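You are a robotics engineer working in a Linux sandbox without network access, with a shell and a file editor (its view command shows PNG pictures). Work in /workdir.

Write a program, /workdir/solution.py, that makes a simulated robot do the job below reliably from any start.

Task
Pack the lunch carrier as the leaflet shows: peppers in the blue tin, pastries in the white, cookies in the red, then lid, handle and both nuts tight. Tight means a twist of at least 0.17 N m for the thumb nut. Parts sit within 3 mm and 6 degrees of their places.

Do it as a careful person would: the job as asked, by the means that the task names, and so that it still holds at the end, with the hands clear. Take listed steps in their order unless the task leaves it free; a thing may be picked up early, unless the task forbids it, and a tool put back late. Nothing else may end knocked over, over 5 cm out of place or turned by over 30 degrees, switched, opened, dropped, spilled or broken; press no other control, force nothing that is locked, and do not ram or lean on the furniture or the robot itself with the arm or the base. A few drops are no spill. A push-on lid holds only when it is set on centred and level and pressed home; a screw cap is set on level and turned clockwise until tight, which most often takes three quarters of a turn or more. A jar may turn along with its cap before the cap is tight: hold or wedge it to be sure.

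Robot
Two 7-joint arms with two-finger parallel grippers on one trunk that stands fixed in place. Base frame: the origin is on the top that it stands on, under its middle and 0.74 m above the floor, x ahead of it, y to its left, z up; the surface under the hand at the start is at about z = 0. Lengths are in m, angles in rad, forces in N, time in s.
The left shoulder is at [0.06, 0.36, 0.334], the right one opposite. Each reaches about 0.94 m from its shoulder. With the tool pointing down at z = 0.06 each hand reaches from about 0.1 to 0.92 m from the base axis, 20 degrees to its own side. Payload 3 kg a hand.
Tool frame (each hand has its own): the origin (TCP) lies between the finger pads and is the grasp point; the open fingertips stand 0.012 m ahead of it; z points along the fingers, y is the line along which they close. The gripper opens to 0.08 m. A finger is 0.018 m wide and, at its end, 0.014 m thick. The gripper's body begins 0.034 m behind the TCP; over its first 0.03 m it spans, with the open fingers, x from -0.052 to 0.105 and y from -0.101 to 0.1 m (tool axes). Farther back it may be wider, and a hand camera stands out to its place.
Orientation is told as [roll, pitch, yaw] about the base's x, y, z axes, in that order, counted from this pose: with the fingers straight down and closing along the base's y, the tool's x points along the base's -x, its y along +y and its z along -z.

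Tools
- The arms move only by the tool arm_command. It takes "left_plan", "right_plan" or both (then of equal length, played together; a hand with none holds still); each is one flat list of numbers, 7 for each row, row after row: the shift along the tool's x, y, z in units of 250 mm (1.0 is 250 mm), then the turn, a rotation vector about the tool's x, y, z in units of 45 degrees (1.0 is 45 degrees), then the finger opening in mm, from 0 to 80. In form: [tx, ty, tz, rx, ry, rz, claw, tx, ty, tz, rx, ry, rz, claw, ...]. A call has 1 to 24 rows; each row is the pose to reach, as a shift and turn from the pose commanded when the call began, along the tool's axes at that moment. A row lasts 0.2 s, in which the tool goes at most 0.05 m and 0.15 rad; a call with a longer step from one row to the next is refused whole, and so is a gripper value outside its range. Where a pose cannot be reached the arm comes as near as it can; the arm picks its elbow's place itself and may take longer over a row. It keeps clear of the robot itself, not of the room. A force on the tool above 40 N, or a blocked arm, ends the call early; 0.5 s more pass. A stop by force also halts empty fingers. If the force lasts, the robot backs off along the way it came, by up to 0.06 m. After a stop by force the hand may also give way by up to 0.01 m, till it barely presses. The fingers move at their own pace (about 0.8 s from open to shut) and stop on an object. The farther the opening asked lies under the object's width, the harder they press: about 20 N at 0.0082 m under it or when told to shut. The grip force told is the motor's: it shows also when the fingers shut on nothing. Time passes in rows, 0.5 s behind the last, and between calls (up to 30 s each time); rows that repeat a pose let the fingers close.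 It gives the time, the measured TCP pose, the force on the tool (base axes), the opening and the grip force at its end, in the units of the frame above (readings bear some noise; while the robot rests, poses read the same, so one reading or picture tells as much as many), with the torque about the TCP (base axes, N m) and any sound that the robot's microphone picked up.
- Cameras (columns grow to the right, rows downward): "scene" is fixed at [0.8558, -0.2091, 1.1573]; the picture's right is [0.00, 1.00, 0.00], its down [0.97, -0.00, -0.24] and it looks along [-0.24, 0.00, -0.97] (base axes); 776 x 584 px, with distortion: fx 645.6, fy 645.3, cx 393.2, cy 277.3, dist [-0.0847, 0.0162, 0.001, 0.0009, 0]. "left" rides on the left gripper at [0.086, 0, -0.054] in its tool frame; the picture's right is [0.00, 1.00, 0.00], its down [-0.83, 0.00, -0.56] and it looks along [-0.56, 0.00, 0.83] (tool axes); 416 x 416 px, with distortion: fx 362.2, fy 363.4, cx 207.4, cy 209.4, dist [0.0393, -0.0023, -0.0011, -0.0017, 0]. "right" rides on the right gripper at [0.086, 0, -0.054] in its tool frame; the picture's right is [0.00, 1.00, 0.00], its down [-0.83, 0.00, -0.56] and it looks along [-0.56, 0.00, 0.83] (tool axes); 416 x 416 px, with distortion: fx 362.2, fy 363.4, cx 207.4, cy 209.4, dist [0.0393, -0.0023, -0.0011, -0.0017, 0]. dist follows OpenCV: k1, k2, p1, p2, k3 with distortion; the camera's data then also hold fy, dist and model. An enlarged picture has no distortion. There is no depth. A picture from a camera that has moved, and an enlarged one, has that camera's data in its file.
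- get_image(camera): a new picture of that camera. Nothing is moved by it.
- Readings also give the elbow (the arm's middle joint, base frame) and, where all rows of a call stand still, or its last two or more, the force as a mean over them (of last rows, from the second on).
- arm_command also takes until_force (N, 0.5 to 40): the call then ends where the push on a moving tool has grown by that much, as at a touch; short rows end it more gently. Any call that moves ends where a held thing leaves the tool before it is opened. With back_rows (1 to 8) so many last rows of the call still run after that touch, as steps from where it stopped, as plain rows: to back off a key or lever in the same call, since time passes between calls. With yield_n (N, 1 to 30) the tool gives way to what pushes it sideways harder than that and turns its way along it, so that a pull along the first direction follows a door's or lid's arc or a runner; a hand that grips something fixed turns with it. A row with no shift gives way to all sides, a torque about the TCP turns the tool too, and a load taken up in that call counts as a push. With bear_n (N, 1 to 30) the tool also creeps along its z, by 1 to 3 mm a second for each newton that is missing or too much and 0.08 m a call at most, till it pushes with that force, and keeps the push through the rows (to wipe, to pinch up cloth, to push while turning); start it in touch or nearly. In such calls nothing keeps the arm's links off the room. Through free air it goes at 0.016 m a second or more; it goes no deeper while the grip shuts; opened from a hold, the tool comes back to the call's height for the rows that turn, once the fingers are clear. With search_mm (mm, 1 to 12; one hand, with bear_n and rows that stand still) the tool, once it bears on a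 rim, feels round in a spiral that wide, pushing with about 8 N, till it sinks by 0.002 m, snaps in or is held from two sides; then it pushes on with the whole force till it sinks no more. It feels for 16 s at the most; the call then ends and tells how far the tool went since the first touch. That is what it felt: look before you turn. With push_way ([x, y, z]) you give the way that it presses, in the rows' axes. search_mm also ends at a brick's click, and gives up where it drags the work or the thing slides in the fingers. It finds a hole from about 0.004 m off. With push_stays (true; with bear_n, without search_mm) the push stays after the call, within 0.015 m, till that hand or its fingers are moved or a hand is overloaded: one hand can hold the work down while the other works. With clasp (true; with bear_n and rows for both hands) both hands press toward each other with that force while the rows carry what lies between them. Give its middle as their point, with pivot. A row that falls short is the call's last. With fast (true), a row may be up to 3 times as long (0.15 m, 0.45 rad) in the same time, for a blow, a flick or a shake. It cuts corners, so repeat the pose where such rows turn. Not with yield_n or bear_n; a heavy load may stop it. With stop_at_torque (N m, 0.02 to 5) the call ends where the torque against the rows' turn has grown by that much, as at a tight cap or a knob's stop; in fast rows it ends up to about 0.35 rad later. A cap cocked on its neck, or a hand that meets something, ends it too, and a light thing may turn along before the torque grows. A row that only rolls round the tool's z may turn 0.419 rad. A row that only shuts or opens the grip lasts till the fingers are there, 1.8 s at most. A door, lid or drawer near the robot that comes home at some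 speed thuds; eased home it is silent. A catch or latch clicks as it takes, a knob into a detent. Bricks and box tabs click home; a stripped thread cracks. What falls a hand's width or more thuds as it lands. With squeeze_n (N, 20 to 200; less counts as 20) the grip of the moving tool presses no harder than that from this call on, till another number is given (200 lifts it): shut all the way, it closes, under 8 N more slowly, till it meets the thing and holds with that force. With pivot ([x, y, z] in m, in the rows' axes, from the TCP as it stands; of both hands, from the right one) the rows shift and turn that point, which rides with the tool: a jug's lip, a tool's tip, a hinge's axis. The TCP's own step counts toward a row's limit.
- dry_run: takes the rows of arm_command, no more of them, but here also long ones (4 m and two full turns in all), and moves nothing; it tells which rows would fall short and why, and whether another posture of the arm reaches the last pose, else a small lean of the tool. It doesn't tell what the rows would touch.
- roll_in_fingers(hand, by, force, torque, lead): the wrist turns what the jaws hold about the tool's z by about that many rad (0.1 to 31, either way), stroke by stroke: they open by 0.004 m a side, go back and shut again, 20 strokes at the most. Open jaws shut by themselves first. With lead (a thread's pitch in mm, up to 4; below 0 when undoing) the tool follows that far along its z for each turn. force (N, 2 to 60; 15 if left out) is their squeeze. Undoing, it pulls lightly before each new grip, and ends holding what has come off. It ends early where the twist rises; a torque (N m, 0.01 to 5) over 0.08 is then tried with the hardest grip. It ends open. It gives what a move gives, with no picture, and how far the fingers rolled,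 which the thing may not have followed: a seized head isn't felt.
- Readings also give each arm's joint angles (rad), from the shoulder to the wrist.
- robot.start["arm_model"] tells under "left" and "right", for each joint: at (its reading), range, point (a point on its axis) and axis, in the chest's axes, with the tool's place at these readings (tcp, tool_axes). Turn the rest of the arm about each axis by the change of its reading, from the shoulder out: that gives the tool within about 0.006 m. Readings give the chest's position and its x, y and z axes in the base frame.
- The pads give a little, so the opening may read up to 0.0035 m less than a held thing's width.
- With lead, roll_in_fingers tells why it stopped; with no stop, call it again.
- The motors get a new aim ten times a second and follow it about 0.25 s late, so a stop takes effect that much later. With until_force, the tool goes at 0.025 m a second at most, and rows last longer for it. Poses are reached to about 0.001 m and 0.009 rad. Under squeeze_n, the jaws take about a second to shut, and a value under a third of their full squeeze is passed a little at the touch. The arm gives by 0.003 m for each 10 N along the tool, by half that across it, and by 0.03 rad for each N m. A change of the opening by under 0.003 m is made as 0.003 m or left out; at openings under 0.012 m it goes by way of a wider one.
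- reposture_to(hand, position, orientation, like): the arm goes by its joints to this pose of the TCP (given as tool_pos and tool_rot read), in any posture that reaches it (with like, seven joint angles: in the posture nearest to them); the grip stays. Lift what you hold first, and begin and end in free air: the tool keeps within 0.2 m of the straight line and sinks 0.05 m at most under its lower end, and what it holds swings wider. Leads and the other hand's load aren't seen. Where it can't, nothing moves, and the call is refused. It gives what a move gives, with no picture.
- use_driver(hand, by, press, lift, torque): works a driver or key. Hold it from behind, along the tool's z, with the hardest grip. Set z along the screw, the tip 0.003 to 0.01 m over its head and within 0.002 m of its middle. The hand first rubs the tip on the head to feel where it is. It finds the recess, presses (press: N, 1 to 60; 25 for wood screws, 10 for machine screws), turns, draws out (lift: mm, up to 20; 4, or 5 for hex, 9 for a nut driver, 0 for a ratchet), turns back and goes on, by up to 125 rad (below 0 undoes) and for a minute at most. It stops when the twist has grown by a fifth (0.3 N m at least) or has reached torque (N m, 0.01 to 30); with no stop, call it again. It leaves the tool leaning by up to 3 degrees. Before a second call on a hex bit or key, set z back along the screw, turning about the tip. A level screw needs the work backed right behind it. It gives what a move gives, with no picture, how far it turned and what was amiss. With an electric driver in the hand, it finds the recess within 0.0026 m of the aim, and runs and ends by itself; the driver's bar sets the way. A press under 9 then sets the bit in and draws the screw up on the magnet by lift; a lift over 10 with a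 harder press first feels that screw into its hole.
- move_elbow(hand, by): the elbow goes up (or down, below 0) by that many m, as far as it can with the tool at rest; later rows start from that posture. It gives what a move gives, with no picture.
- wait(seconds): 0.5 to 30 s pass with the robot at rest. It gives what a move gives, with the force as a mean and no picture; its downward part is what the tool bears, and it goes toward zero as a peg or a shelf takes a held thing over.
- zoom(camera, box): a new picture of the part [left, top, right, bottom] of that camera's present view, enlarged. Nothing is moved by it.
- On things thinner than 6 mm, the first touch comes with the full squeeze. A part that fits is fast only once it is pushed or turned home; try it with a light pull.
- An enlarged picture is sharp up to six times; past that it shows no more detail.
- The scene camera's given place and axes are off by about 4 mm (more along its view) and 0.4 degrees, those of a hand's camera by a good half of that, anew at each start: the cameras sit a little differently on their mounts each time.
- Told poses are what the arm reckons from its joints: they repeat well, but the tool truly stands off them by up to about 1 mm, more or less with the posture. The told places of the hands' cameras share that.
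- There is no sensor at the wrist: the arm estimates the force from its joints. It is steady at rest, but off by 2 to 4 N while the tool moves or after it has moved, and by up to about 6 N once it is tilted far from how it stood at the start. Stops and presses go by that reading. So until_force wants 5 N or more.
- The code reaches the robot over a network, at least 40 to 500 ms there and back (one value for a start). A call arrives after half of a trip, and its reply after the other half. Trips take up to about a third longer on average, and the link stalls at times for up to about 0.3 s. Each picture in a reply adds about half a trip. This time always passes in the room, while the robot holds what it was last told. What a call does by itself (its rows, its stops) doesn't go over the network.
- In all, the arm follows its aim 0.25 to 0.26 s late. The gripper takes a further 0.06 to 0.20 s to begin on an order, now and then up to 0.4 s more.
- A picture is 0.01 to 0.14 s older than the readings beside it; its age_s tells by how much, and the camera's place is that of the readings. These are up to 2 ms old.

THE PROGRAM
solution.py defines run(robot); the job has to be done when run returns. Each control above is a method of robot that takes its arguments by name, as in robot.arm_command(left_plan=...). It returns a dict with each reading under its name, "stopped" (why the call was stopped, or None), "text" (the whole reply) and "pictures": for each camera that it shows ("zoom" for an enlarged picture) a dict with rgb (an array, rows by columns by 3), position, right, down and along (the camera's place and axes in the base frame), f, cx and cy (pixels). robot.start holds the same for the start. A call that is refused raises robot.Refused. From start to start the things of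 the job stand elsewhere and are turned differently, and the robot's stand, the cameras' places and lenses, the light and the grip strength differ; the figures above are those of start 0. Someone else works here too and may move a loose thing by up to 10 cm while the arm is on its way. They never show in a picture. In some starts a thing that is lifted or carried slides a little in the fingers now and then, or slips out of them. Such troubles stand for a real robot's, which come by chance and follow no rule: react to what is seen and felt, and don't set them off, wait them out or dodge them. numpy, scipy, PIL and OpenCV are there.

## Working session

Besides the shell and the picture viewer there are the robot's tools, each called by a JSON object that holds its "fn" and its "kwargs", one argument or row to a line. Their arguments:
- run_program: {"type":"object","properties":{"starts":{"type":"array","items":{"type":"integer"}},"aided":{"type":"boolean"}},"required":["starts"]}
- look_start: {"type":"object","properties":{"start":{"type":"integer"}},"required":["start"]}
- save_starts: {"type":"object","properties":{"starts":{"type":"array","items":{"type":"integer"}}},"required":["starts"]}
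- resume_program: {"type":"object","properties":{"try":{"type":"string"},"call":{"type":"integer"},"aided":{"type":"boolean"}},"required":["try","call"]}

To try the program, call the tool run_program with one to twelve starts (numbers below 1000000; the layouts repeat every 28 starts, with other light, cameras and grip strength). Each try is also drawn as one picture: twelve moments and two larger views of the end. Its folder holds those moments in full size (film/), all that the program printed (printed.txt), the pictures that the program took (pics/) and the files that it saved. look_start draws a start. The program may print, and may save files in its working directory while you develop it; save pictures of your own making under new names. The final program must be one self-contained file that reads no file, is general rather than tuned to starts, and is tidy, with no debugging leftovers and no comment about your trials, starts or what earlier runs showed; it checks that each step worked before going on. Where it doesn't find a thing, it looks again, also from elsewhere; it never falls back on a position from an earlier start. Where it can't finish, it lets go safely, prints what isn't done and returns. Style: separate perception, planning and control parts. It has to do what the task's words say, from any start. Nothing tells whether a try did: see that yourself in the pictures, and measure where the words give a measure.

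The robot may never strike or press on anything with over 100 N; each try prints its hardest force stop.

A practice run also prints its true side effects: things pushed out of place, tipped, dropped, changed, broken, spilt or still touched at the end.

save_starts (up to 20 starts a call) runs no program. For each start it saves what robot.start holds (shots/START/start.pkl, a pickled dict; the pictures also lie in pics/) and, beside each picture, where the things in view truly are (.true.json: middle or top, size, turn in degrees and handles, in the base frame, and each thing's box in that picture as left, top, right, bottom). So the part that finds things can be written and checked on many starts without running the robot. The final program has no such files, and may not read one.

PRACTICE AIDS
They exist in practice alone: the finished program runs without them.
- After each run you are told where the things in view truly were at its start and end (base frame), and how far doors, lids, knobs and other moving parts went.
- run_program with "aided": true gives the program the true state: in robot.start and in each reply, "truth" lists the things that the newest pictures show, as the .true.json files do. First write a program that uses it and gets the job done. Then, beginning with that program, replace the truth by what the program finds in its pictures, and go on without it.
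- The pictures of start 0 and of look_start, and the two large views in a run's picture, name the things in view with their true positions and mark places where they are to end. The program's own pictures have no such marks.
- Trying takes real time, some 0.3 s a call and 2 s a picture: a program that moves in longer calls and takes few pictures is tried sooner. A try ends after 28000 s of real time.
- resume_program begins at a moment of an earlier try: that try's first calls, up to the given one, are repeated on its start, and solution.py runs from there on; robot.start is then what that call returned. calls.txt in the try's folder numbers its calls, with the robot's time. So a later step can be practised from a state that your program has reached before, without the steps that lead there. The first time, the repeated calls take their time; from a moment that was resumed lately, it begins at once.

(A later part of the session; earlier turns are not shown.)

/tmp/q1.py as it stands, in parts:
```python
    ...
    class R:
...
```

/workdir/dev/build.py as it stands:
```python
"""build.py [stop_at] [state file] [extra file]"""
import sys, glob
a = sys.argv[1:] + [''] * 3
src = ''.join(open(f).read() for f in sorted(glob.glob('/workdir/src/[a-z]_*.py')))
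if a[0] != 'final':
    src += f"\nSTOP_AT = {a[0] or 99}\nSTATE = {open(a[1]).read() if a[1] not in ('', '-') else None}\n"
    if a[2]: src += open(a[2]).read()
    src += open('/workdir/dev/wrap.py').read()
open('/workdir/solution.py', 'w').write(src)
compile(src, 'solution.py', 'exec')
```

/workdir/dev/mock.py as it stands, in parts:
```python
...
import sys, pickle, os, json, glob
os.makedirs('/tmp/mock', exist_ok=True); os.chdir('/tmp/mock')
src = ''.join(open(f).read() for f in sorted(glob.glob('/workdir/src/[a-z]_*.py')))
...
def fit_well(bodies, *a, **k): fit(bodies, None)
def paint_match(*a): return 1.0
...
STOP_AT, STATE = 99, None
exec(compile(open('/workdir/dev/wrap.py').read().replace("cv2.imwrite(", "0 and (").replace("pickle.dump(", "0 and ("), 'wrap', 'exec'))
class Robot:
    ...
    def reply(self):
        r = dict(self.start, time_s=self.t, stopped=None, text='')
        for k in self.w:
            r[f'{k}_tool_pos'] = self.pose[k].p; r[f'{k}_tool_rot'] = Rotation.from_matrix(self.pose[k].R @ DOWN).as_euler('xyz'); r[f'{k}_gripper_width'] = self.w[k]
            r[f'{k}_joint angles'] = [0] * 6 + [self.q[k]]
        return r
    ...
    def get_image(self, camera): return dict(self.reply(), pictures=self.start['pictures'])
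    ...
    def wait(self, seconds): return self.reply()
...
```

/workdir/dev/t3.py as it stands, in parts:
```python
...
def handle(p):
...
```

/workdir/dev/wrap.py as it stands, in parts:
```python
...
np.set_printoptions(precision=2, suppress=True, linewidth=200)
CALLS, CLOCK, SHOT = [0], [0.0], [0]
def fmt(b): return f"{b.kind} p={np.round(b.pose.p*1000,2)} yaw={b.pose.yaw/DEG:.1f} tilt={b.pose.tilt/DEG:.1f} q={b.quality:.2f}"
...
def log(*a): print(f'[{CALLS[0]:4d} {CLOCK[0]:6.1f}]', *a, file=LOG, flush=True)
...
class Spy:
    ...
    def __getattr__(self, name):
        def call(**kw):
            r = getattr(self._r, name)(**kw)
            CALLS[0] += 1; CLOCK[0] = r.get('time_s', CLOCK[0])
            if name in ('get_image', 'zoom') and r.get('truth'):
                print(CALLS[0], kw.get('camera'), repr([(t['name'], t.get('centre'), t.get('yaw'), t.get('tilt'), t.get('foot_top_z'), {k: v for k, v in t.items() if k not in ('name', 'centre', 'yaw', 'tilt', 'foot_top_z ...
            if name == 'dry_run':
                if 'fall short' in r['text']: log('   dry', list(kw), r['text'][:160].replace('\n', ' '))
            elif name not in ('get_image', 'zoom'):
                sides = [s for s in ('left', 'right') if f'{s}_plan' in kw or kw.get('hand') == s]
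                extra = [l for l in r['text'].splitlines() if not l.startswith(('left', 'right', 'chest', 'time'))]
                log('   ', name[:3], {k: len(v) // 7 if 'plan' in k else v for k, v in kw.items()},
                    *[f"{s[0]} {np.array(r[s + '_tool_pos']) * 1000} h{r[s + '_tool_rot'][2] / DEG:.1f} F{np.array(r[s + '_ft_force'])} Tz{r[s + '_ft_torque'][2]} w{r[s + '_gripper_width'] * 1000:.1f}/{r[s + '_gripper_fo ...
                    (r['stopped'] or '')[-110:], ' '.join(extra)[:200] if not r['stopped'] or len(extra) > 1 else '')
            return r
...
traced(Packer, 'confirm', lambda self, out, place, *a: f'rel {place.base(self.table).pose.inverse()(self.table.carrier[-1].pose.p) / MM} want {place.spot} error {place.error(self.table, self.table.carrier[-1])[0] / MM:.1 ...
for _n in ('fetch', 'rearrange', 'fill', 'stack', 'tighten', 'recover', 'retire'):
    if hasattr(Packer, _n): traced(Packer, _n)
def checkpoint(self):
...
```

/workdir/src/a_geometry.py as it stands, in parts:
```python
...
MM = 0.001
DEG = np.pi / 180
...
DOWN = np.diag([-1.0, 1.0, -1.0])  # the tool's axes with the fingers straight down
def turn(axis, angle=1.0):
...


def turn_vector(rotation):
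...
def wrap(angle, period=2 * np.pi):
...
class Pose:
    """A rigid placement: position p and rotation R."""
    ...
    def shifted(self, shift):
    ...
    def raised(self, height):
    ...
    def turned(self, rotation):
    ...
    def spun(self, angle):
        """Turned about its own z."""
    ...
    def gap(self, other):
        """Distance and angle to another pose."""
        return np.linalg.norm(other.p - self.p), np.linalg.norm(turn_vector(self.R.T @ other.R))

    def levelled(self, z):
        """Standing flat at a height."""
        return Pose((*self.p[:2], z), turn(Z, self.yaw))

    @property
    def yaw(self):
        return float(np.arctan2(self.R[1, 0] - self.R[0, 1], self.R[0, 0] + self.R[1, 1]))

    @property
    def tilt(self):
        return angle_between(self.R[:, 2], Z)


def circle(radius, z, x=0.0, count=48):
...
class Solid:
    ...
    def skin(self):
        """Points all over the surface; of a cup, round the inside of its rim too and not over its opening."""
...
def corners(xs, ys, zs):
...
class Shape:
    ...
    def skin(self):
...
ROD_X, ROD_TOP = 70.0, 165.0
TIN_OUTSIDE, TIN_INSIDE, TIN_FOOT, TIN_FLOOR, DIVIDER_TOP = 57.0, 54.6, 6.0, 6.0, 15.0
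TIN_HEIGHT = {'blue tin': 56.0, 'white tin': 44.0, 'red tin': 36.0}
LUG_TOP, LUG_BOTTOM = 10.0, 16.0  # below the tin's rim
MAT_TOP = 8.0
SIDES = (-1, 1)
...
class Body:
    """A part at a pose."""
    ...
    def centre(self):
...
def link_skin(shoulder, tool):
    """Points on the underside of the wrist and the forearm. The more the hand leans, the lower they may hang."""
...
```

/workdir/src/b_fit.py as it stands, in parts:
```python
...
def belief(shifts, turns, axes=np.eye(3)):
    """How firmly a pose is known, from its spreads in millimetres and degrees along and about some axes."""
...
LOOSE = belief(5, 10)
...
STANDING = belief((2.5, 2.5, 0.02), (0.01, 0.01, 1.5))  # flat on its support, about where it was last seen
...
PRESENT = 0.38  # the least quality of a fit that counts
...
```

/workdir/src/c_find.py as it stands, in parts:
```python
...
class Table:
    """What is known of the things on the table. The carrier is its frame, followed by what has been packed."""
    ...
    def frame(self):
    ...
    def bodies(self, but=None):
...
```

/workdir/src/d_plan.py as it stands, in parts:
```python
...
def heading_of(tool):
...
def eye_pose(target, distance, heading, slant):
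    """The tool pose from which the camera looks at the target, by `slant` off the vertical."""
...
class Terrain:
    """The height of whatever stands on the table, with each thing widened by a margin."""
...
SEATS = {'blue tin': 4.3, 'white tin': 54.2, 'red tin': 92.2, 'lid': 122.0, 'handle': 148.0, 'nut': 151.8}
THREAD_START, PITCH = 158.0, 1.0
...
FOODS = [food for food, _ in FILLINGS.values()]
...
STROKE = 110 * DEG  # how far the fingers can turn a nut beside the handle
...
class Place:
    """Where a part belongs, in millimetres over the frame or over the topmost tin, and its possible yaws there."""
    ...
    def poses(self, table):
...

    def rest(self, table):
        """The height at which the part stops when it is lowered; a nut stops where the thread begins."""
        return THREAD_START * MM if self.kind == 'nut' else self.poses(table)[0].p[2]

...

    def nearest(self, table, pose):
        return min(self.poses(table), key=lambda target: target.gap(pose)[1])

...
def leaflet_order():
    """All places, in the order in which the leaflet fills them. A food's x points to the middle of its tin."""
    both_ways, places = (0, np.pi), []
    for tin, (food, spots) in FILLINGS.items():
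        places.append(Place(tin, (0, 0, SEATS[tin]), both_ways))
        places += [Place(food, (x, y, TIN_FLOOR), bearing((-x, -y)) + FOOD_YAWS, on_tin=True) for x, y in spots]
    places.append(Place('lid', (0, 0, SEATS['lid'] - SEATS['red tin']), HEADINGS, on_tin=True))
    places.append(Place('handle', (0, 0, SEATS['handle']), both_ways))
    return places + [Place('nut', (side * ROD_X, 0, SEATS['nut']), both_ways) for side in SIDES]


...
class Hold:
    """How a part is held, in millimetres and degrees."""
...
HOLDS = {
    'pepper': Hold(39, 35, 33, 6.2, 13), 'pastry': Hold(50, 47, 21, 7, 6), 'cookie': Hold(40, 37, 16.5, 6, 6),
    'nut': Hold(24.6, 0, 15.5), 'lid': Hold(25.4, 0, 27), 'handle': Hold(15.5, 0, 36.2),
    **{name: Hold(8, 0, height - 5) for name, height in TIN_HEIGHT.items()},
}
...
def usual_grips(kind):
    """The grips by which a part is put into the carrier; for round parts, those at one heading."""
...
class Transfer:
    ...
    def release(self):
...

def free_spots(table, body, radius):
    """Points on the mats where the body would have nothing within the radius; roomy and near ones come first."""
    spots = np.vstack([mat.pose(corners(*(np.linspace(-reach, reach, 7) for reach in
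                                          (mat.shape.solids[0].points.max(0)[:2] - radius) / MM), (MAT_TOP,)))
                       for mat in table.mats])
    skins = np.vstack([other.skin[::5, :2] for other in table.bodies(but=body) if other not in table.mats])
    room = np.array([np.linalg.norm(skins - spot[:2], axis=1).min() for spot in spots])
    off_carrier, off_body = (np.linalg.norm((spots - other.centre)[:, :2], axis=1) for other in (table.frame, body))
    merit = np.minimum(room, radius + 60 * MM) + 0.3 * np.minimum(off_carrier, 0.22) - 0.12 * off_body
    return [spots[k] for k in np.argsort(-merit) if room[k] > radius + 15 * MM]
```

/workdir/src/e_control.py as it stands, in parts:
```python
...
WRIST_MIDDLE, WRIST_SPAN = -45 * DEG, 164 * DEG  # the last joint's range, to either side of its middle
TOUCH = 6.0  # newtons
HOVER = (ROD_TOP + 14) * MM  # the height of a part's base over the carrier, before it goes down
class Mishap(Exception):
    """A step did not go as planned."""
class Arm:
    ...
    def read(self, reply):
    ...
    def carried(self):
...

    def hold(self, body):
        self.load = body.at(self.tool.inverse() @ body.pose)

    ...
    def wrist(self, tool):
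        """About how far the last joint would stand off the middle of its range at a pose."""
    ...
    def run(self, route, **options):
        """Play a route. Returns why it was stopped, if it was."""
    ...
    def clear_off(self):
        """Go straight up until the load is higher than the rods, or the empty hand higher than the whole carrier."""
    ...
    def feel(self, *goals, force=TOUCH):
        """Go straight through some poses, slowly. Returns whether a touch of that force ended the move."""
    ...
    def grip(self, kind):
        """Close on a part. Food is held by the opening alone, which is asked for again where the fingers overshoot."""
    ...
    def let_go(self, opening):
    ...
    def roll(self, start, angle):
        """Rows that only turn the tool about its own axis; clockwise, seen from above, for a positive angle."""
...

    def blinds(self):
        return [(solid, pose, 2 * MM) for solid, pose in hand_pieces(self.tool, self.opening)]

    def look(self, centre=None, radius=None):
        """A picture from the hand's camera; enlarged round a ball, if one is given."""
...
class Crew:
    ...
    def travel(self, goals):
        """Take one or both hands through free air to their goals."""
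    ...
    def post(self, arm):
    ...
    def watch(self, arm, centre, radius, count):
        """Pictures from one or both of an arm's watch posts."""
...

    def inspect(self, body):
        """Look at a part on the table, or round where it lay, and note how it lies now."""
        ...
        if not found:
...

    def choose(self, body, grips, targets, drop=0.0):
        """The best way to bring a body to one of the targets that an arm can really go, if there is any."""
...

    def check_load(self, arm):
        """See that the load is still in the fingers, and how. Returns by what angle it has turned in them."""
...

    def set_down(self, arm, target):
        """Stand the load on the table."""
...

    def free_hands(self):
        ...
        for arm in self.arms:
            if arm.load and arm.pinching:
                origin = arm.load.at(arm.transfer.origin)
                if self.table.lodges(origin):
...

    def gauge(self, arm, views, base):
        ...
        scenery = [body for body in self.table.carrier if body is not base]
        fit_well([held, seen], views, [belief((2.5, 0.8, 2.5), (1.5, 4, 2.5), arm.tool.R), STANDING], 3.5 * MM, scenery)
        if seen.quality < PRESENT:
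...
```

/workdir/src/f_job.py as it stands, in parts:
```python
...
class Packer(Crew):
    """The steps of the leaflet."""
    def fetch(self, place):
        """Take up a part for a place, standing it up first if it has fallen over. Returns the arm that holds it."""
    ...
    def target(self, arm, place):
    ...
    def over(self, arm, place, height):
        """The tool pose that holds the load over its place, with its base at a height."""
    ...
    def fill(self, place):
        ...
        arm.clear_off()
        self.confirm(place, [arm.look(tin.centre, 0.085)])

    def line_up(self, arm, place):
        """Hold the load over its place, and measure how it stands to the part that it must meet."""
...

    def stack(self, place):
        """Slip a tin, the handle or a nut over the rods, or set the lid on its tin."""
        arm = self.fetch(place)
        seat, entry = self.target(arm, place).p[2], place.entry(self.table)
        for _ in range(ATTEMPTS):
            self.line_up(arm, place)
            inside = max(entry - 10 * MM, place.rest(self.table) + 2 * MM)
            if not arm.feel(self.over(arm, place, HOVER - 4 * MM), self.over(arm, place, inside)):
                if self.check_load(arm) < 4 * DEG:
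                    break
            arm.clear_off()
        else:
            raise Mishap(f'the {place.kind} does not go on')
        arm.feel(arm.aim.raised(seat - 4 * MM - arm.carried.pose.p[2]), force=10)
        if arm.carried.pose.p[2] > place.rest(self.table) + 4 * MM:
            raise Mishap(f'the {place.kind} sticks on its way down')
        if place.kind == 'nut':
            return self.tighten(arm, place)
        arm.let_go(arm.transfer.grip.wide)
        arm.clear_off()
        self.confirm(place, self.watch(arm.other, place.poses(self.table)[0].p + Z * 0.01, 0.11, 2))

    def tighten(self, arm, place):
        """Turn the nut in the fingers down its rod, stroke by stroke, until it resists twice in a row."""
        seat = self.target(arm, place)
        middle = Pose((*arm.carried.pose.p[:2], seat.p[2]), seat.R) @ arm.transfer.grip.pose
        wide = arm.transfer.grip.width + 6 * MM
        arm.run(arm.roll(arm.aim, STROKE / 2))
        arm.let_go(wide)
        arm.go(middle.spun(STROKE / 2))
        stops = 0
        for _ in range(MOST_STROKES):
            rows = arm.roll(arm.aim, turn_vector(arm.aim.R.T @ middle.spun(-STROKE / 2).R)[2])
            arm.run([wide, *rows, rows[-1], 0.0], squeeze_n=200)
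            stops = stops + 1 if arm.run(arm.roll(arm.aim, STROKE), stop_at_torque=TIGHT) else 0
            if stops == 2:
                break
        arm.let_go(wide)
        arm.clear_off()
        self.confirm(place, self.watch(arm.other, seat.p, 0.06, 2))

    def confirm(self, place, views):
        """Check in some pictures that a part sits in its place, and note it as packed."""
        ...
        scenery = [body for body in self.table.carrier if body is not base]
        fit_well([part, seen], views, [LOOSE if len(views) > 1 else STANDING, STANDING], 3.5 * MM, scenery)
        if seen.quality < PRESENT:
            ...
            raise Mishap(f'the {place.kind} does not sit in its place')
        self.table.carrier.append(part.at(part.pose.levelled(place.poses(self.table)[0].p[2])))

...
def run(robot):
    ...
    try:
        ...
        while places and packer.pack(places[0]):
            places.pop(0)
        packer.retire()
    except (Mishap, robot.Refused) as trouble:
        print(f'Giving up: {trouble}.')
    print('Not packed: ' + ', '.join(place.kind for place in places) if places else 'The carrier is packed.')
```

```bash
cd /workdir; cat > dev/ed.py <<'EOF'
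A, B, C, D, E, F = [f'/workdir/src/{n}.py' for n in ('a_geometry', 'b_fit', 'c_find', 'd_plan', 'e_control', 'f_job')]
def sub(path, old, new):
    s = open(path).read()
    assert s.count(old) == 1, (path, old, s.count(old))
    open(path, 'w').write(s.replace(old, new))
def between(path, first, last, new):
    s = open(path).read()
    assert s.count(first) == 1, (path, first, s.count(first))
    a = s.index(first); b = s.index(last, a) if last else len(s)
    open(path, 'w').write(s[:a] + new + s[b:])
EOF
python3 - <<'EOF'
import sys; sys.path.insert(0, 'dev')
from ed import *
between(D, "    def rest(self, table):", "    def nearest(self, table, pose):", '''    def height(self, table):
        return self.poses(table)[0].p[2]

    def entry(self, table):
        """The height of the part's base at which it meets the rods, or the lid its tin."""
        if self.kind == 'lid':
            return self.height(table) + TIN_FOOT * MM
        return (ROD_TOP - TIN_HEIGHT.get(self.kind, LUG_BOTTOM) + LUG_BOTTOM) * MM

''')
sub(D, '''    """All places, in the order in which the leaflet fills them. A food's x points to the middle of its tin."""''',
'''    """All places, in the order in which the leaflet fills them.

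    A food's x points to the middle of its tin. A nut's place is where it stops on its rod before it is turned.
    """''')
sub(D, "[Place('nut', (side * ROD_X, 0, SEATS['nut']), both_ways) for side in SIDES]", "[Place('nut', (side * ROD_X, 0, THREAD_START), both_ways) for side in SIDES]")

sub(E, '''    def hold(self, body):''', '''    @property
    def firmness(self):
        """How firmly the load's pose in the fingers is known."""
        return belief((2.5, 0.6, 2.5), (1.5, 2 if self.load.kind in FOODS else 4, 2), self.tool.R)

    def pause(self, seconds):
        self.read(self.robot.wait(seconds=seconds))

    def hold(self, body):''')
between(E, "    def check_load(self, arm):", "    def set_down(self", '''    def holds(self, arm):
        """Whether the load is still in the fingers; how it sits there is noted. Food is held too lightly to be felt."""
        held, view = arm.carried, arm.look()
        fit_well([held], [view], [arm.firmness], 4 * MM)
        seen = held.quality * paint_match(held, [view]) > PRESENT
        if seen:
            arm.hold(held)
        if held.kind in FOODS:
            return seen
        if not arm.pinching:
            arm.pause(1.0)
        return arm.pinching

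    def check_load(self, arm):
        """See that the load is still in the fingers. Returns by what angle it has turned in them."""
        before = arm.load
        if not self.holds(arm):
            raise Mishap(f'the {before.kind} is not in the fingers')
        return before.pose.gap(arm.load.pose)[1]

''')
sub(E, "            if arm.load and arm.pinching:\n", "            if arm.load and self.holds(arm):\n")
sub(E, "[belief((2.5, 0.8, 2.5), (1.5, 4, 2.5), arm.tool.R), STANDING]", "[arm.firmness, STANDING]")
sub(E, '''    def inspect(self, body):''', '''    def look_in(self, arm, place, tin):
        """Two pictures of a place in a tin: from where the hand is, and from a quarter turn further round."""
        views = [arm.look(tin.centre, 0.085)]
        heading = heading_of(arm.tool) - np.sign(arm.wrist(arm.tool)) * arm.sign * 75 * DEG
        self.travel({arm: eye_pose(place, (HOVER + 0.1 - place[2]) / np.cos(22 * DEG), heading, 22 * DEG)})
        return views + [arm.look(tin.centre, 0.085)]

    def inspect(self, body):''')

sub(F, "        self.confirm(place, [arm.look(tin.centre, 0.085)])", "        self.confirm(place, self.look_in(arm, place.poses(self.table)[0].p, tin))")
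between(F, "    def stack(self, place):", "    def confirm(self", '''    def stack(self, place):
        """Slip a tin, the handle or a nut over the rods, or set the lid on its tin."""
        arm = self.fetch(place)
        seat = place.height(self.table)
        inside = max(place.entry(self.table) - 10 * MM, seat + 2 * MM)
        for _ in range(ATTEMPTS):
            self.line_up(arm, place)
            blocked = arm.feel(self.over(arm, place, HOVER - 4 * MM), self.over(arm, place, inside),
                               force=PUSH if place.kind == 'nut' else TOUCH)
            if not blocked and self.check_load(arm) < 4 * DEG:
                break
            arm.clear_off()
        else:
            raise Mishap(f'the {place.kind} does not go on')
        arm.feel(arm.aim.raised(seat - 4 * MM - arm.carried.pose.p[2]), force=PUSH)
        if arm.carried.pose.p[2] > seat + 4 * MM:
            raise Mishap(f'the {place.kind} sticks on its way down')
        arm.let_go(arm.transfer.grip.wide)
        arm.clear_off()
        self.confirm(place, self.watch(arm.other, place.poses(self.table)[0].p + Z * 0.01, 0.11, 2))

    def reach_nut(self, nut):
        """Bring open fingers down round a nut on its rod. Returns the arm, and its pose in the middle of a stroke."""
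        seats = [Pose((*nut.pose.p[:2], SEATS['nut'] * MM), turn(Z, self.table.frame.pose.yaw + yaw)) for yaw in (0, np.pi)]
        way = self.choose(nut, usual_grips('nut'), seats)
        if not way:
            raise Mishap('there is no room for the hand at a nut')
        arm = way.arm
        arm.claw = way.grip.wide
        self.travel({arm: way.release.raised(40 * MM), arm.other: self.post(arm.other)})
        views = [arm.look(), *self.watch(arm.other, nut.centre, 50 * MM, 1)]
        fit_well([nut], views, [belief((2.5, 2.5, 3), 0.01)], 4 * MM, self.table.carrier)
        if nut.quality < PRESENT:
            raise Mishap('a nut is not where it was seen')
        middle = way.release.shifted((nut.pose.p - views[0].slip - way.target.p) * (1, 1, 0))
        if arm.feel(middle.raised(25 * MM), middle):
            raise Mishap('the fingers met something on their way down to a nut')
        return arm, middle

    def run_down(self, arm, middle, nut):
        """Turn a nut down its thread until it nearly touches the handle."""
        while nut.pose.p[2] > (SEATS['nut'] + 0.8) * MM:
            nut.pose = nut.pose.raised(-arm.stroke(middle) / (2 * np.pi) * PITCH * MM)

    def fasten(self):
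        pass

''')
sub(F, "[LOOSE if len(views) > 1 else STANDING, STANDING]", "[LOOSE, STANDING]")
sub(F, "part.pose.levelled(place.poses(self.table)[0].p[2])", "part.pose.levelled(place.height(self.table))")
sub(F, "            places.pop(0)\n", "            places.pop(0)\n        if not places:\n            packer.fasten()\n")
sub(E, "TOUCH = 6.0  # newtons", "TOUCH, PUSH = 6.0, 12.0  # newtons")
sub(E, '''    def blinds(self):''', '''    def regrip(self, middle):
        """Let go of a nut, turn back to where a stroke begins, and take hold of it again."""
        rows = self.roll(self.aim, turn_vector(self.aim.R.T @ middle.spun(-STROKE / 2).R)[2])
        self.run([(HOLDS['nut'].width + 6) * MM, *rows, rows[-1], 0.0], squeeze_n=200)
        if not self.pinching:
            raise Mishap('the nut is not between the fingers')

    def stroke(self, middle, **options):
        """Take a new hold of a nut and turn it clockwise. Returns by how much the fingers have turned."""
        self.regrip(middle)
        start = self.tool
        self.run(self.roll(self.aim, STROKE), **options)
        return turn_vector(start.R.T @ self.tool.R)[2]

    def blinds(self):''')
EOF
cat > dev/x6.py <<'EOF'
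_Z = dict(SEATS, pepper=SEATS['blue tin'] + 6, pastry=SEATS['white tin'] + 6, cookie=SEATS['red tin'] + 6, frame=0)
for _t in STATE['table']['carrier']:
    if _t[0] != 'nut': _t[1][2] = _Z[_t[0]] * MM
def tru(arm, nut):
    r = arm.robot.get_image(camera=arm.other.side)
    return ' | '.join(f"{t['name']} {np.array(t['centre']) * 1000} y{t.get('yaw')} t{t.get('tilt')}" for t in r.get('truth', []) if any(k in t['name'] for k in ('nut', 'frame', 'handle')))
def fasten(self):
    checkpoint(self)
    a, b = self.table.carrier[-2:]
    arm, middle = self.reach_nut(b); self.run_down(arm, middle, b); log('TRUE', b.pose.p / MM, tru(arm, b))
    arm.let_go(0.034); arm.clear_off()
    arm, middle = self.reach_nut(a); self.run_down(arm, middle, a); log('TRUE', a.pose.p / MM, tru(arm, a))
    log('MARK before tightening'); self.table.carrier.append(Body('nut', Pose((0, 0, -1)))); checkpoint(self); self.table.carrier.pop()
    for k in range(9):
        arm.regrip(middle)
        for j in range(3): arm.pause(1.0)
        for j in range(4):
            arm.run(arm.roll(arm.aim, STROKE / 4) + [arm.aim.spun(STROKE / 4)] * 3)
            arm.pause(1.0)
            if j % 2: log('TRUE', tru(arm, a))
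    arm.let_go(0.034); arm.pause(1.0); arm.clear_off()
Packer.fasten = fasten
EOF
python3 dev/mock.py 10 2>&1 | tail -5; tail -3 /tmp/mock/log.txt; grep -n "class Robot" -A12 dev/mock.py | head -0
```

```text
While packing a nut: the nut is not in the fingers.
While packing a nut: the nut is not in the fingers.
The carrier is packed.
[392 438] end
cpu 46.321845259999996
[ 391  434.6] retire
[ 392  437.9]     arm {'right_plan': 14} r [ 480.1 -500.   354. ] h0.0 F[0. 0. 0.] Tz0.0 w4.0/0.2  
[ 392  437.9] end
```

```bash
cd /workdir; python3 - <<'EOF'
import sys; sys.path.insert(0, 'dev')
from ed import *
sub('dev/mock.py', "r[f'{k}_gripper_width'] = self.w[k]\n", "r[f'{k}_gripper_width'] = max(self.w[k], 0.004); r[f'{k}_gripper_force'] = 20 * (self.w[k] == 0)\n")
sub('dev/wrap.py', "not l.startswith(('left', 'right', 'chest', 'time'))]", "not l.startswith(('left_', 'right_', 'chest', 'time')) and 'joints allow' not in l]")
sub('dev/wrap.py', "sides = [s for s in ('left', 'right') if f'{s}_plan' in kw or kw.get('hand') == s]", "sides = LAST[:] = [s for s in ('left', 'right') if f'{s}_plan' in kw or kw.get('hand') == s] or LAST")
sub('dev/wrap.py', "CALLS, CLOCK, SHOT = [0], [0.0], [0]", "CALLS, CLOCK, SHOT, LAST = [0], [0.0], [0], []")
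sub('dev/wrap.py', "'tighten', 'recover'", "'tighten', 'reach_nut', 'fasten', 'recover'")
EOF
for s in 10 0 22; do python3 dev/mock.py $s 2>&1 | tail -3; grep -E "choose ->" /tmp/mock/log.txt | cut -c1-170 | head -24 | awk '{print}' > /tmp/ch$s.txt; done; cat /tmp/ch0.txt; python3 dev/build.py 99 runs/018_start26/state16.txt dev/x6.py; head -c 300 runs/018_start26/state16.txt
```

```text
Not packed: lid, handle, nut, nut
[616 636] end
cpu 432.149471961
Still running in the background as job /tmp/bash_jobs.1000/e711bb8b0992 (pid 6036).
```

```bash
kill -- -$(cat /tmp/bash_jobs.1000/e711bb8b0992/pid); cd /workdir; cat /tmp/ch10.txt; grep -E "MISHAP|choose ->|=====" /tmp/mock/log.txt | cut -c1-170 | head -30
```

```text
[  24   27.4] choose -> right pick [ 673.33 -285.72   58.99] h45 lean 0 release [523.34 -81.71  55.3 ] h90 lean 0 gripcost 0.0 cpu 0.3
[  45   56.7] choose -> left pick [660.26  45.07  41.  ] h-90 lean 13 release [449.23 -63.38  43.3 ] h-45 lean 13 gripcost 0 cpu 0.7
[  63   81.4] choose -> left pick [643.8  157.25  41.  ] h-150 lean 13 release [ 485.85 -100.02   43.3 ] h135 lean 13 gripcost 0 cpu 0.7
[  81  106.1] choose -> left pick [538.26 306.64  41.  ] h-0 lean 13 release [ 449.22 -100.01   43.3 ] h45 lean 13 gripcost 0 cpu 0.7
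[  98  131.1] choose -> left pick [636.93 319.53  41.  ] h-90 lean 13 release [485.86 -63.39  43.3 ] h-135 lean 13 gripcost 0 cpu 0.6
[ 116  156.2] choose -> right pick [ 639.61 -467.36   47.  ] h147 lean 0 release [523.34 -81.71  93.2 ] h90 lean 0 gripcost 0.0 cpu 0.3
[ 137  182.7] choose -> left pick [552.82  75.31  29.  ] h-90 lean 6 release [467.54 -61.    81.2 ] h-90 lean 6 gripcost 0 cpu 0.8
[ 155  207.2] choose -> right pick [545.11 192.9   29.  ] h-165 lean 6 release [ 467.53 -102.4    81.2 ] h90 lean 6 gripcost 0 cpu 0.7
[ 172  228.9] choose -> right pick [ 388.9  -350.75   38.99] h-13 lean 0 release [523.34 -81.71 123.2 ] h90 lean 0 gripcost 0.0 cpu 0.2
[ 193  253.8] choose -> left pick [477.97  72.52  24.5 ] h-60 lean 6 release [449.08 -63.24 114.7 ] h-45 lean 6 gripcost 0 cpu 0.8
[ 211  273.1] choose -> left pick [470.73 152.14  24.5 ] h-135 lean 6 release [ 485.99 -100.16  114.7 ] h135 lean 6 gripcost 0 cpu 0.7
[ 229  293.5] choose -> left pick [462.87 220.85  24.5 ] h-0 lean 6 release [ 449.08 -100.15  114.7 ] h45 lean 6 gripcost 0 cpu 0.7
[ 246  313.5] choose -> left pick [500.1  380.94  16.5 ] h-90 lean 6 release [486.   -63.25 114.7 ] h-135 lean 6 gripcost 0 cpu 0.8
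[ 261  332.2] choose -> none cpu 0.3
[ 263  332.2] choose -> right pick [ 410.17 -463.92   38.  ] h30 lean 0 release [ 431.77 -457.44   38.  ] h30 lean 0 gripcost 3.0 cpu 13.9
[ 273  343.7] choose -> none cpu 0.4
[ 274  343.7] choose -> right pick [ 431.77 -457.44   38.  ] h30 lean 0 release [ 431.77 -457.44   38.  ] h30 lean 0 gripcost 3.0 cpu 10.2
[ 283  352.2] choose -> none cpu 0.3
[ 284  352.2] choose -> right pick [ 431.77 -457.44   38.  ] h30 lean 0 release [ 431.77 -457.44   38.  ] h30 lean 0 gripcost 3.0 cpu 10.0
[ 293  360.6] choose -> none cpu 0.3
[ 294  360.6] choose -> right pick [ 431.77 -457.44   38.  ] h30 lean 0 release [ 431.77 -457.44   38.  ] h30 lean 0 gripcost 3.0 cpu 15.1
[ 303  369.1] choose -> none cpu 0.4
[ 304  369.1] choose -> right pick [ 431.77 -457.44   38.  ] h30 lean 0 release [ 431.77 -457.44   38.  ] h30 lean 0 gripcost 3.0 cpu 15.4
[ 313  377.6] choose -> none cpu 0.4
[  23   27.7] ===== 1 blue tin (0, 0, 4.3)
[  25   27.7] choose -> right pick [ 605.16 -471.51   58.99] h5 lean 0 release [ 482.07 -238.41   55.3 ] h16 lean 0 gripcost 0.0 cpu 0.3
[  43   57.3] ===== 2 pepper (22.7, 22.7, 6.0)
[  46   59.2] choose -> left pick [559.01 -65.57  41.  ] h-120 lean 13 release [ 479.81 -162.09   43.3 ] h-119 lean 13 gripcost 0 cpu 0.8
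[  61   80.4] ===== 3 pepper (-22.7, -22.7, 6.0)
[  64   82.7] choose -> left pick [554.37 189.05  41.  ] h0 lean 13 release [ 454.36 -207.22   43.3 ] h-119 lean 13 gripcost 2 cpu 0.6
[  79  107.3] ===== 4 pepper (-22.7, 22.7, 6.0)
[  79  107.3] choose -> none cpu 0.8
[  81  107.3] choose -> left pick [ 637.55 -103.61   22.86] h84 lean 13 release [645.35 -32.11  35.09] h30 lean 68 gripcost 0.75 cpu 2.3
[  93  122.9] choose -> left pick [647.15 -29.24  41.  ] h45 lean 13 release [ 444.52 -171.93   43.3 ] h-29 lean 13 gripcost 0 cpu 0.6
[ 108  145.1] ===== 5 pepper (22.7, -22.7, 6.0)
[ 108  145.1] choose -> none cpu 0.9
[ 110  145.1] choose -> left pick [543.03 299.68  19.33] h-91 lean 32 release [557.59 238.23  32.09] h-90 lean 52 gripcost 0.0 cpu 4.0
[ 123  161.1] choose -> left pick [557.59 232.03  41.  ] h-90 lean 13 release [ 489.64 -197.38   43.3 ] h151 lean 13 gripcost 0 cpu 0.6
[ 138  184.5] ===== 6 white tin (0, 0, 54.2)
[ 141  186.4] choose -> right pick [ 561.65 -603.68   47.  ] h70 lean 0 release [ 482.07 -238.41   93.2 ] h-164 lean 0 gripcost 0.0 cpu 0.3
[ 159  212.4] ===== 7 pastry (27.7, 0, 6.0)
[ 162  215.3] choose -> left pick [562.87  48.58  29.  ] h-105 lean 6 release [ 487.02 -179.1    81.2 ] h-164 lean 6 gripcost 0 cpu 0.6
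[ 177  234.7] ===== 8 pastry (-27.7, 0, 6.0)
[ 179  234.7] choose -> left pick [400.58 252.93  29.  ] h30 lean 6 release [ 447.14 -190.21   81.2 ] h16 lean 6 gripcost 0 cpu 0.8
[ 194  256.8] ===== 9 red tin (0, 0, 92.2)
[ 197  258.7] choose -> right pick [ 383.87 -356.58   39.  ] h170 lean 0 release [ 452.1  -130.91  123.2 ] h-164 lean 0 gripcost 0.0 cpu 0.4
[ 215  281.1] ===== 10 cookie (22.7, 22.7, 6.0)
[ 218  283.8] choose -> left pick [475.52 -50.33  24.5 ] h-120 lean 6 release [ 479.9  -161.92  114.7 ] h-119 lean 6 gripcost 0 cpu 0.8
[ 233  301.0] ===== 11 cookie (-22.7, -22.7, 6.0)
[ 235  301.0] choose -> left pick [475.02  63.63  24.5 ] h-60 lean 6 release [ 454.26 -207.39  114.7 ] h-119 lean 6 gripcost 2 cpu 0.8
[ 250  318.7] ===== 12 cookie (-22.7, 22.7, 6.0)
[ 252  318.7] choose -> left pick [496.93 146.89  24.5 ] h-45 lean 6 release [ 444.34 -171.83  114.7 ] h-29 lean 6 gripcost 0 cpu 0.8
[ 267  336.4] ===== 13 cookie (22.7, -22.7, 6.0)
[ 270  338.7] choose -> left pick [473.49 251.24  24.5 ] h-105 lean 6 release [ 489.82 -197.48  114.7 ] h151 lean 6 gripcost 0 cpu 0.8
```

```bash
cd /workdir; cat > /tmp/g.py <<'EOF'
import glob, pickle, sys
src = ''.join(open(f).read() for f in sorted(glob.glob('/workdir/src/[a-z]_*.py')))
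exec(compile(src, 'all', 'exec'))
for f in sorted(glob.glob('/workdir/v/det*.pkl')):
    D = pickle.load(open(f, 'rb')); T = Table()
    for k, v in D.items(): setattr(T, k, [Body(t[0], Pose(t[1], t[2])) for t in v])
    leaf = [b for b in T.fixtures if b.kind == 'leaflet']
    R = Terrain(leaf, 12 * MM); out = []
    for b in T.loose:
        g = []
        for sh in ((0.06, 0.36, 0.334), (0.06, -0.36, 0.334)):
            g.append(R.gap(link_skin(np.array(sh), Pose(b.pose.p + Z * HOLDS[b.kind].height * MM, DOWN))) / MM)
        if min(g) < 40: out.append(f'{b.kind} {np.round(b.pose.p[:2] / MM)} L{g[0]:.0f} R{g[1]:.0f}')
    print(f[-9:], [np.round(l.pose.p[:2] / MM) for l in leaf], out)
EOF
python3 /tmp/g.py
```

```text
/det0.pkl [array([325.,  96.])] ['pastry [395. 249.] L-42 R26', 'lid [ 395. -553.] L-91 R187', 'nut [608. 270.] L174 R-7', 'pepper [543. 276.] L202 R11', 'red tin [ 374. -411.] L-98 R191', 'white tin [ 614. -623.] L-72 R199', 'blue tin [ 601. -416.] L-62 R211']
/det1.pkl [array([335.,  75.])] ['lid [ 425. -558.] L-98 R187', 'nut [451. 283.] L123 R2', 'cookie [392. 258.] L-29 R3', 'red tin [ 376. -390.] L-105 R191', 'pastry [644. 210.] L181 R-45', 'white tin [ 579. -613.] L-73 R199', 'blue tin [ 596. -429.] L-73 R211', 'handle [407.  58.] L22 R29']
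det10.pkl [array([320., 177.])] ['lid [ 410. -464.] L-92 R187', 'cookie [500. 387.] L169 R-54', 'red tin [ 402. -296.] L36 R191', 'pepper [532. 307.] L193 R35', 'handle [381. 134.] L-12 R42', 'white tin [ 609. -514.] L-68 R199', 'blue tin [ 634. -246.] L27 R211', 'nut [411. 377.] L11 R-96']
det22.pkl [array([318., 100.])] ['lid [ 396. -591.] L-90 R187', 'cookie [544. 285.] L171 R-63', 'pepper [629. 242.] L193 R23', 'red tin [ 277. -380.] L-60 R183', 'handle [367. 108.] L-42 R-6', 'white tin [ 634. -598.] L-72 R199', 'blue tin [ 640. -365.] L-28 R211']
det25.pkl [array([314.,  87.])] ['lid [ 383. -625.] L-94 R187', 'cookie [428. 274.] L156 R23', 'cookie [641. 280.] L172 R-66', 'nut [558. 254.] L176 R-18', 'red tin [ 360. -363.] L-73 R190', 'blue tin [ 592. -383.] L-41 R211', 'white tin [ 655. -599.] L-62 R199']
/det8.pkl [array([315., 103.])] ['lid [ 425. -630.] L-90 R187', 'nut [474. 280.] L168 R30', 'nut [580. 250.] L176 R2', 'pastry [408. 246.] L32 R58', 'red tin [ 385. -383.] L-95 R191', 'blue tin [ 638. -343.] L-10 R211', 'white tin [ 634. -628.] L-72 R199']
```

```bash
cd /workdir; python3 - <<'EOF'
import sys; sys.path.insert(0, 'dev')
from ed import *
sub(D, "'lid': Hold(25.4, 0, 27)", "'lid': Hold(25.4, 0, 28.5)")
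between(D, "def free_spots", None, '''def free_spots(table, body, radius):
    """Points on the mats where the body would have nothing within the radius.

    Those come first that are roomy, far from tall things, and near the body.
    """
    spots = np.vstack([mat.pose(corners(*(np.linspace(-reach, reach, 7) for reach in
                                          (mat.shape.solids[0].points.max(0)[:2] - radius) / MM), (MAT_TOP,)))
                       for mat in table.mats])
    skins = np.vstack([other.skin[::5] for other in table.bodies(but=body) if other not in table.mats])
    room, off_tall, off_body = (np.linalg.norm(spots[:, None, :2] - points[:, :2], axis=2).min(1)
                                for points in (skins, skins[skins[:, 2] > 0.1], body.centre[None]))
    merit = np.minimum(room, radius + 60 * MM) + 0.3 * np.minimum(off_tall, 0.18) - 0.12 * np.abs(off_body - 0.1)
    return [spots[k] for k in np.argsort(-merit) if room[k] > radius + 15 * MM]
''')
sub('dev/mock.py', "os.makedirs('/tmp/mock', exist_ok=True); os.chdir('/tmp/mock')", "os.makedirs(f'/tmp/mock/{sys.argv[1]}', exist_ok=True); os.chdir(f'/tmp/mock/{sys.argv[1]}')")
EOF
nproc; for s in 10 0 22; do (timeout 200 python3 dev/mock.py $s > /tmp/mock_$s.out 2>&1 &) ; done; python3 dev/build.py 99 runs/018_start26/state16.txt dev/x6.py; sleep 100; tail -n 3 /tmp/mock_*.out
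```

```text
2
==> /tmp/mock_0.out <==
The carrier is packed.
[373 455] end
cpu 23.618990284

==> /tmp/mock_10.out <==
The carrier is packed.
[359 430] end
cpu 27.528714833000002

==> /tmp/mock_22.out <==
The carrier is packed.
[359 429] end
cpu 20.459857102
```

{"fn": "resume_program", "kwargs": {
  "try": "runs/018_start26",
  "call": 330,
  "aided": true
}}

```text
start 26: the program ran to its end; ended at 990 s after 264 calls; force stops 0; side effects: none; picture: runs/020_start26/film.png
truly, at the start (base frame, m): carrier frame middle [0.46, -0.168, 0.082], turned 91.0 degrees; blue food tin middle [0.636, -0.333, 0.036], turned -124.0 degrees; white food tin middle [0.639, -0.544, 0.03], turned 142.0 degrees; red food tin middle [0.438, -0.39, 0.026], turned 92.0 degrees; stuffed pepper middle [0.648, -0.042, 0.029], turned -59.0 degrees; stuffed pepper middle [0.63, 0.058, 0.029], turned 90.0 degrees; stuffed pepper middle [0.591, 0.189, 0.029], turned -33.0 degrees; stuffed pepper middle [0.599, 0.257, 0.029], turned 25.0 degrees; coiled pastry middle [0.555, -0.015, 0.019], turned 90.0 degrees; coiled pastry middle [0.555, 0.075, 0.019], turned 90.0 degrees; syrup cookie middle [0.478, -0.02, 0.019], turned 90.0 degrees; syrup cookie middle [0.478, 0.058, 0.019], turned 90.0 degrees; syrup cookie middle [0.478, 0.136, 0.019], turned 90.0 degrees; syrup cookie middle [0.444, 0.289, 0.011], turned 97.0 degrees; carrier lid middle [0.431, -0.605, 0.021], turned 45.0 degrees; carrier handle middle [0.408, 0.06, 0.03], turned 90.0 degrees
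truly, at the end (base frame, m): carrier frame middle [0.467, -0.168, 0.082], turned 86.0 degrees; blue food tin middle [0.467, -0.168, 0.032], turned -94.0 degrees; white food tin middle [0.467, -0.169, 0.076], turned -94.0 degrees; red food tin middle [0.467, -0.169, 0.11], turned 86.0 degrees; carrier lid middle [0.467, -0.169, 0.135], turned 101.0 degrees; carrier handle middle [0.466, -0.169, 0.17], turned 86.0 degrees; thumb nut middle [0.472, -0.098, 0.158], turned -57.0 degrees; thumb nut middle [0.462, -0.238, 0.158], turned 13.0 degrees; tin board middle [0.517, -0.48, 0.004], turned 92.0 degrees
The carrier is packed.
[594 990] end
```

```bash
cd /workdir; grep -nE "TRUE|MARK|MISHAP|fit|=====|reach_nut|choose ->" runs/020_start26/log.txt | cut -c1-330 | head -70
```

```text
1:[ 330    0.0] ===== 16 nut (-70.0, 0, 158.0)
6:[ 333  543.4] choose -> left pick [535.14 150.7   23.5 ] h-0 lean 0 release [ 461.25 -237.75  173.5 ] h-88 lean 0 gripcost 0.0 cpu 0.5
9:[ 335  547.0]  fit073 pick | nut p=[536.61 149.76   8.  ] yaw=-0.0 tilt=0.0 q=0.81 d=[ 1.47 -0.94  0.  ] r=[-0. -0. -0.] slips [[0.0, 0.0, -0.5]] 
13:[ 339  551.8]  fit074 holds | nut p=[536.97 149.28  33.36] yaw=0.0 tilt=0.8 q=0.79 d=[ 0.38 -0.12  0.06] r=[ 0.06 -0.82  0.  ] slips [[-0.1, 0.5, -0.0]] paint 0.66 cpu 0.1
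18:[ 344  558.3]  fit075 gauge | nut p=[ 460.24 -236.56  179.68] yaw=-88.4 tilt=0.1 q=0.88 d=[-0.4   0.83  0.21] r=[ 0.08  0.01 -0.  ] | frame p=[ 459.73 -168.3     0.  ] yaw=91.7 tilt=0.0 q=0.70 d=[ 0.36 -0.52  0.  ] r=[ 0.   -0.    0.13] slips [[0.5, 1.2, -0.1], [0.5, -0.9, -0.1], [0.5, -0.3, -0.6]] paint 1.00 cpu 2.2
21:[ 346  562.2]  fit076 holds | nut p=[ 461.37 -238.79  160.19] yaw=-88.5 tilt=0.1 q=0.88 d=[-0.01 -1.25  0.12] r=[ 0.15 -0.03  0.  ] slips [[0.2, 0.3, -0.0]] paint 1.00 cpu 0.1
27:[ 352  568.2]  fit077 confirm | nut p=[ 461.11 -237.57  157.97] yaw=91.7 tilt=1.2 q=0.83 d=[-0.67  0.82 -0.03] r=[-1.21  0.05 -0.  ] | frame p=[ 459.48 -167.77    0.  ] yaw=91.5 tilt=0.0 q=0.58 d=[-0.25  0.53  0.  ] r=[-0.  -0.  -0.2] slips [[0.4, -0.1, -0.1], [-0.3, -0.0, -0.0]] paint 1.00 cpu 2.0
30:[ 352  568.2] ===== 17 nut (70.0, 0, 158.0)
34:[ 354  568.2] choose -> left pick [526.47 280.11  15.5 ] h-90 lean 0 release [457.67 -97.79 173.5 ] h-89 lean 0 gripcost 0.0 cpu 0.4
37:[ 356  574.5]  fit078 pick | nut p=[527.38 280.12   0.  ] yaw=-90.0 tilt=0.0 q=0.77 d=[0.91 0.01 0.  ] r=[-0.  0. -0.] slips [[-0.0, 0.0, -1.2]] 
41:[ 360  579.1]  fit079 holds | nut p=[527.45 280.1   26.05] yaw=-90.0 tilt=0.3 q=0.74 d=[-0.14 -0.55  0.35] r=[0.25 0.12 0.  ] slips [[0.6, 0.1, -0.1]] paint 0.93 cpu 0.1
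46:[ 365  585.1]  fit080 gauge | nut p=[457.5  -97.19 179.39] yaw=-88.4 tilt=1.1 q=0.83 d=[-0.4   0.12  0.03] r=[-0.97 -0.32  0.01] | frame p=[ 460.11 -168.91    0.  ] yaw=91.7 tilt=0.0 q=0.58 d=[ 0.62 -1.14  0.  ] r=[-0.   -0.    0.23] slips [[0.0, 1.4, -0.1], [0.8, -0.9, -0.5], [0.6, -0.2, -0.8]] paint 1.00 cpu 2.2
49:[ 367  588.9]  fit081 holds | nut p=[458.34 -99.17 160.06] yaw=-88.4 tilt=0.4 q=0.76 d=[-0.05 -0.59 -0.22] r=[ 0.23  0.26 -0.  ] slips [[0.3, 0.1, 0.0]] paint 1.00 cpu 0.1
55:[ 373  594.8]  fit082 confirm | nut p=[457.66 -97.95 158.18] yaw=91.7 tilt=2.1 q=0.84 d=[-0.36  1.2   0.18] r=[-2.06 -0.08  0.  ] | frame p=[ 459.33 -168.02   -0.  ] yaw=91.4 tilt=0.0 q=0.79 d=[-0.78  0.89 -0.  ] r=[-0.   -0.   -0.36] slips [[0.1, -0.1, -0.2], [0.1, -0.2, 0.2]] paint 1.00 cpu 1.9
59:[ 373  594.8] reach_nut nut
61:[ 375  594.8] choose -> left pick [457.66 -97.95 173.5 ] h-88 lean 0 release [457.66 -97.95 167.3 ] h-89 lean 0 gripcost 0.0 cpu 0.4
63:[ 378  598.4]  fit083 reach_nut | nut p=[457.91 -97.47 158.33] yaw=91.7 tilt=0.0 q=0.83 d=[0.25 0.48 0.33] r=[-0.  0.  0.] slips [[-0.1, 0.7, -0.6], [0.1, -0.8, 0.6]] paint 1.00 cpu 0.6
103:[ 418  692.4] TRUE [457.91 -97.47 152.51] carrier frame [ 460. -168.   82.] y91.0 t0 | carrier handle [ 459. -169.  170.] y91.0 t0
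106:[ 420  695.2] reach_nut nut
109:[ 423  698.0] choose -> left pick [ 460.8  -237.82  173.5 ] h-118 lean 0 release [ 460.8  -237.82  167.3 ] h-89 lean 0 gripcost 0.0 cpu 0.3
111:[ 426  700.7]  fit084 reach_nut | nut p=[ 461.01 -238.    158.02] yaw=91.6 tilt=0.0 q=0.86 d=[ 0.21 -0.18  0.02] r=[-0.  0.  0.] slips [[0.1, 0.9, -0.1], [-0.2, -0.8, 0.1]] paint 1.00 cpu 0.4
149:[ 464  791.1] TRUE [ 461.01 -238.    152.51] carrier frame [ 459. -169.   82.] y91.0 t0 | carrier handle [ 459. -170.  170.] y91.0 t0
150:[ 464  791.1] MARK before tightening
159:[ 473  805.4] TRUE carrier frame [ 459. -169.   82.] y91.0 t0 | carrier handle [ 459. -170.  170.] y91.0 t0
164:[ 478  811.9] TRUE carrier frame [ 459. -169.   82.] y91.0 t0 | carrier handle [ 459. -170.  170.] y91.0 t0
173:[ 487  826.2] TRUE carrier frame [ 459. -169.   82.] y91.0 t0 | carrier handle [ 459. -170.  170.] y91.0 t0
178:[ 492  832.8] TRUE carrier frame [ 459. -169.   82.] y91.0 t0 | carrier handle [ 459. -170.  170.] y91.0 t0
187:[ 501  847.1] TRUE carrier frame [ 459. -169.   82.] y91.0 t0 | carrier handle [ 459. -170.  170.] y91.0 t0
192:[ 506  853.6] TRUE carrier frame [ 459. -169.   82.] y91.0 t0 | carrier handle [ 459. -170.  170.] y91.0 t0
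201:[ 515  868.1] TRUE carrier frame [ 459. -169.   82.] y91.0 t0 | carrier handle [ 459. -170.  170.] y91.0 t0
206:[ 520  874.6] TRUE carrier frame [ 459. -169.   82.] y90.0 t0 | carrier handle [ 459. -170.  170.] y91.0 t0
215:[ 529  888.9] TRUE carrier frame [ 459. -169.   82.] y90.0 t0 | carrier handle [ 459. -170.  170.] y91.0 t0
220:[ 534  895.5] TRUE carrier frame [ 460. -169.   82.] y90.0 t0 | carrier handle [ 459. -170.  170.] y90.0 t0
229:[ 543  910.1] TRUE carrier frame [ 460. -169.   82.] y90.0 t0 | carrier handle [ 459. -170.  170.] y90.0 t0
234:[ 548  916.6] TRUE carrier frame [ 460. -169.   82.] y90.0 t0 | carrier handle [ 459. -170.  170.] y90.0 t0
243:[ 557  931.6] TRUE carrier frame [ 460. -169.   82.] y90.0 t0 | carrier handle [ 459. -170.  170.] y90.0 t0
248:[ 562  938.1] TRUE carrier frame [ 460. -169.   82.] y90.0 t0 | carrier handle [ 459. -170.  170.] y90.0 t0
257:[ 571  953.2] TRUE carrier frame [ 460. -169.   82.] y90.0 t0 | carrier handle [ 459. -170.  170.] y90.0 t0
262:[ 576  959.7] TRUE carrier frame [ 460. -169.   82.] y90.0 t0 | carrier handle [ 460. -170.  170.] y90.0 t0
271:[ 585  974.6] TRUE carrier frame [ 460. -169.   82.] y90.0 t0 | carrier handle [ 460. -170.  170.] y90.0 t0
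276:[ 590  981.1] TRUE carrier frame [ 467. -168.   82.] y86.0 t0 | carrier handle [ 466. -169.  170.] y86.0 t0
```

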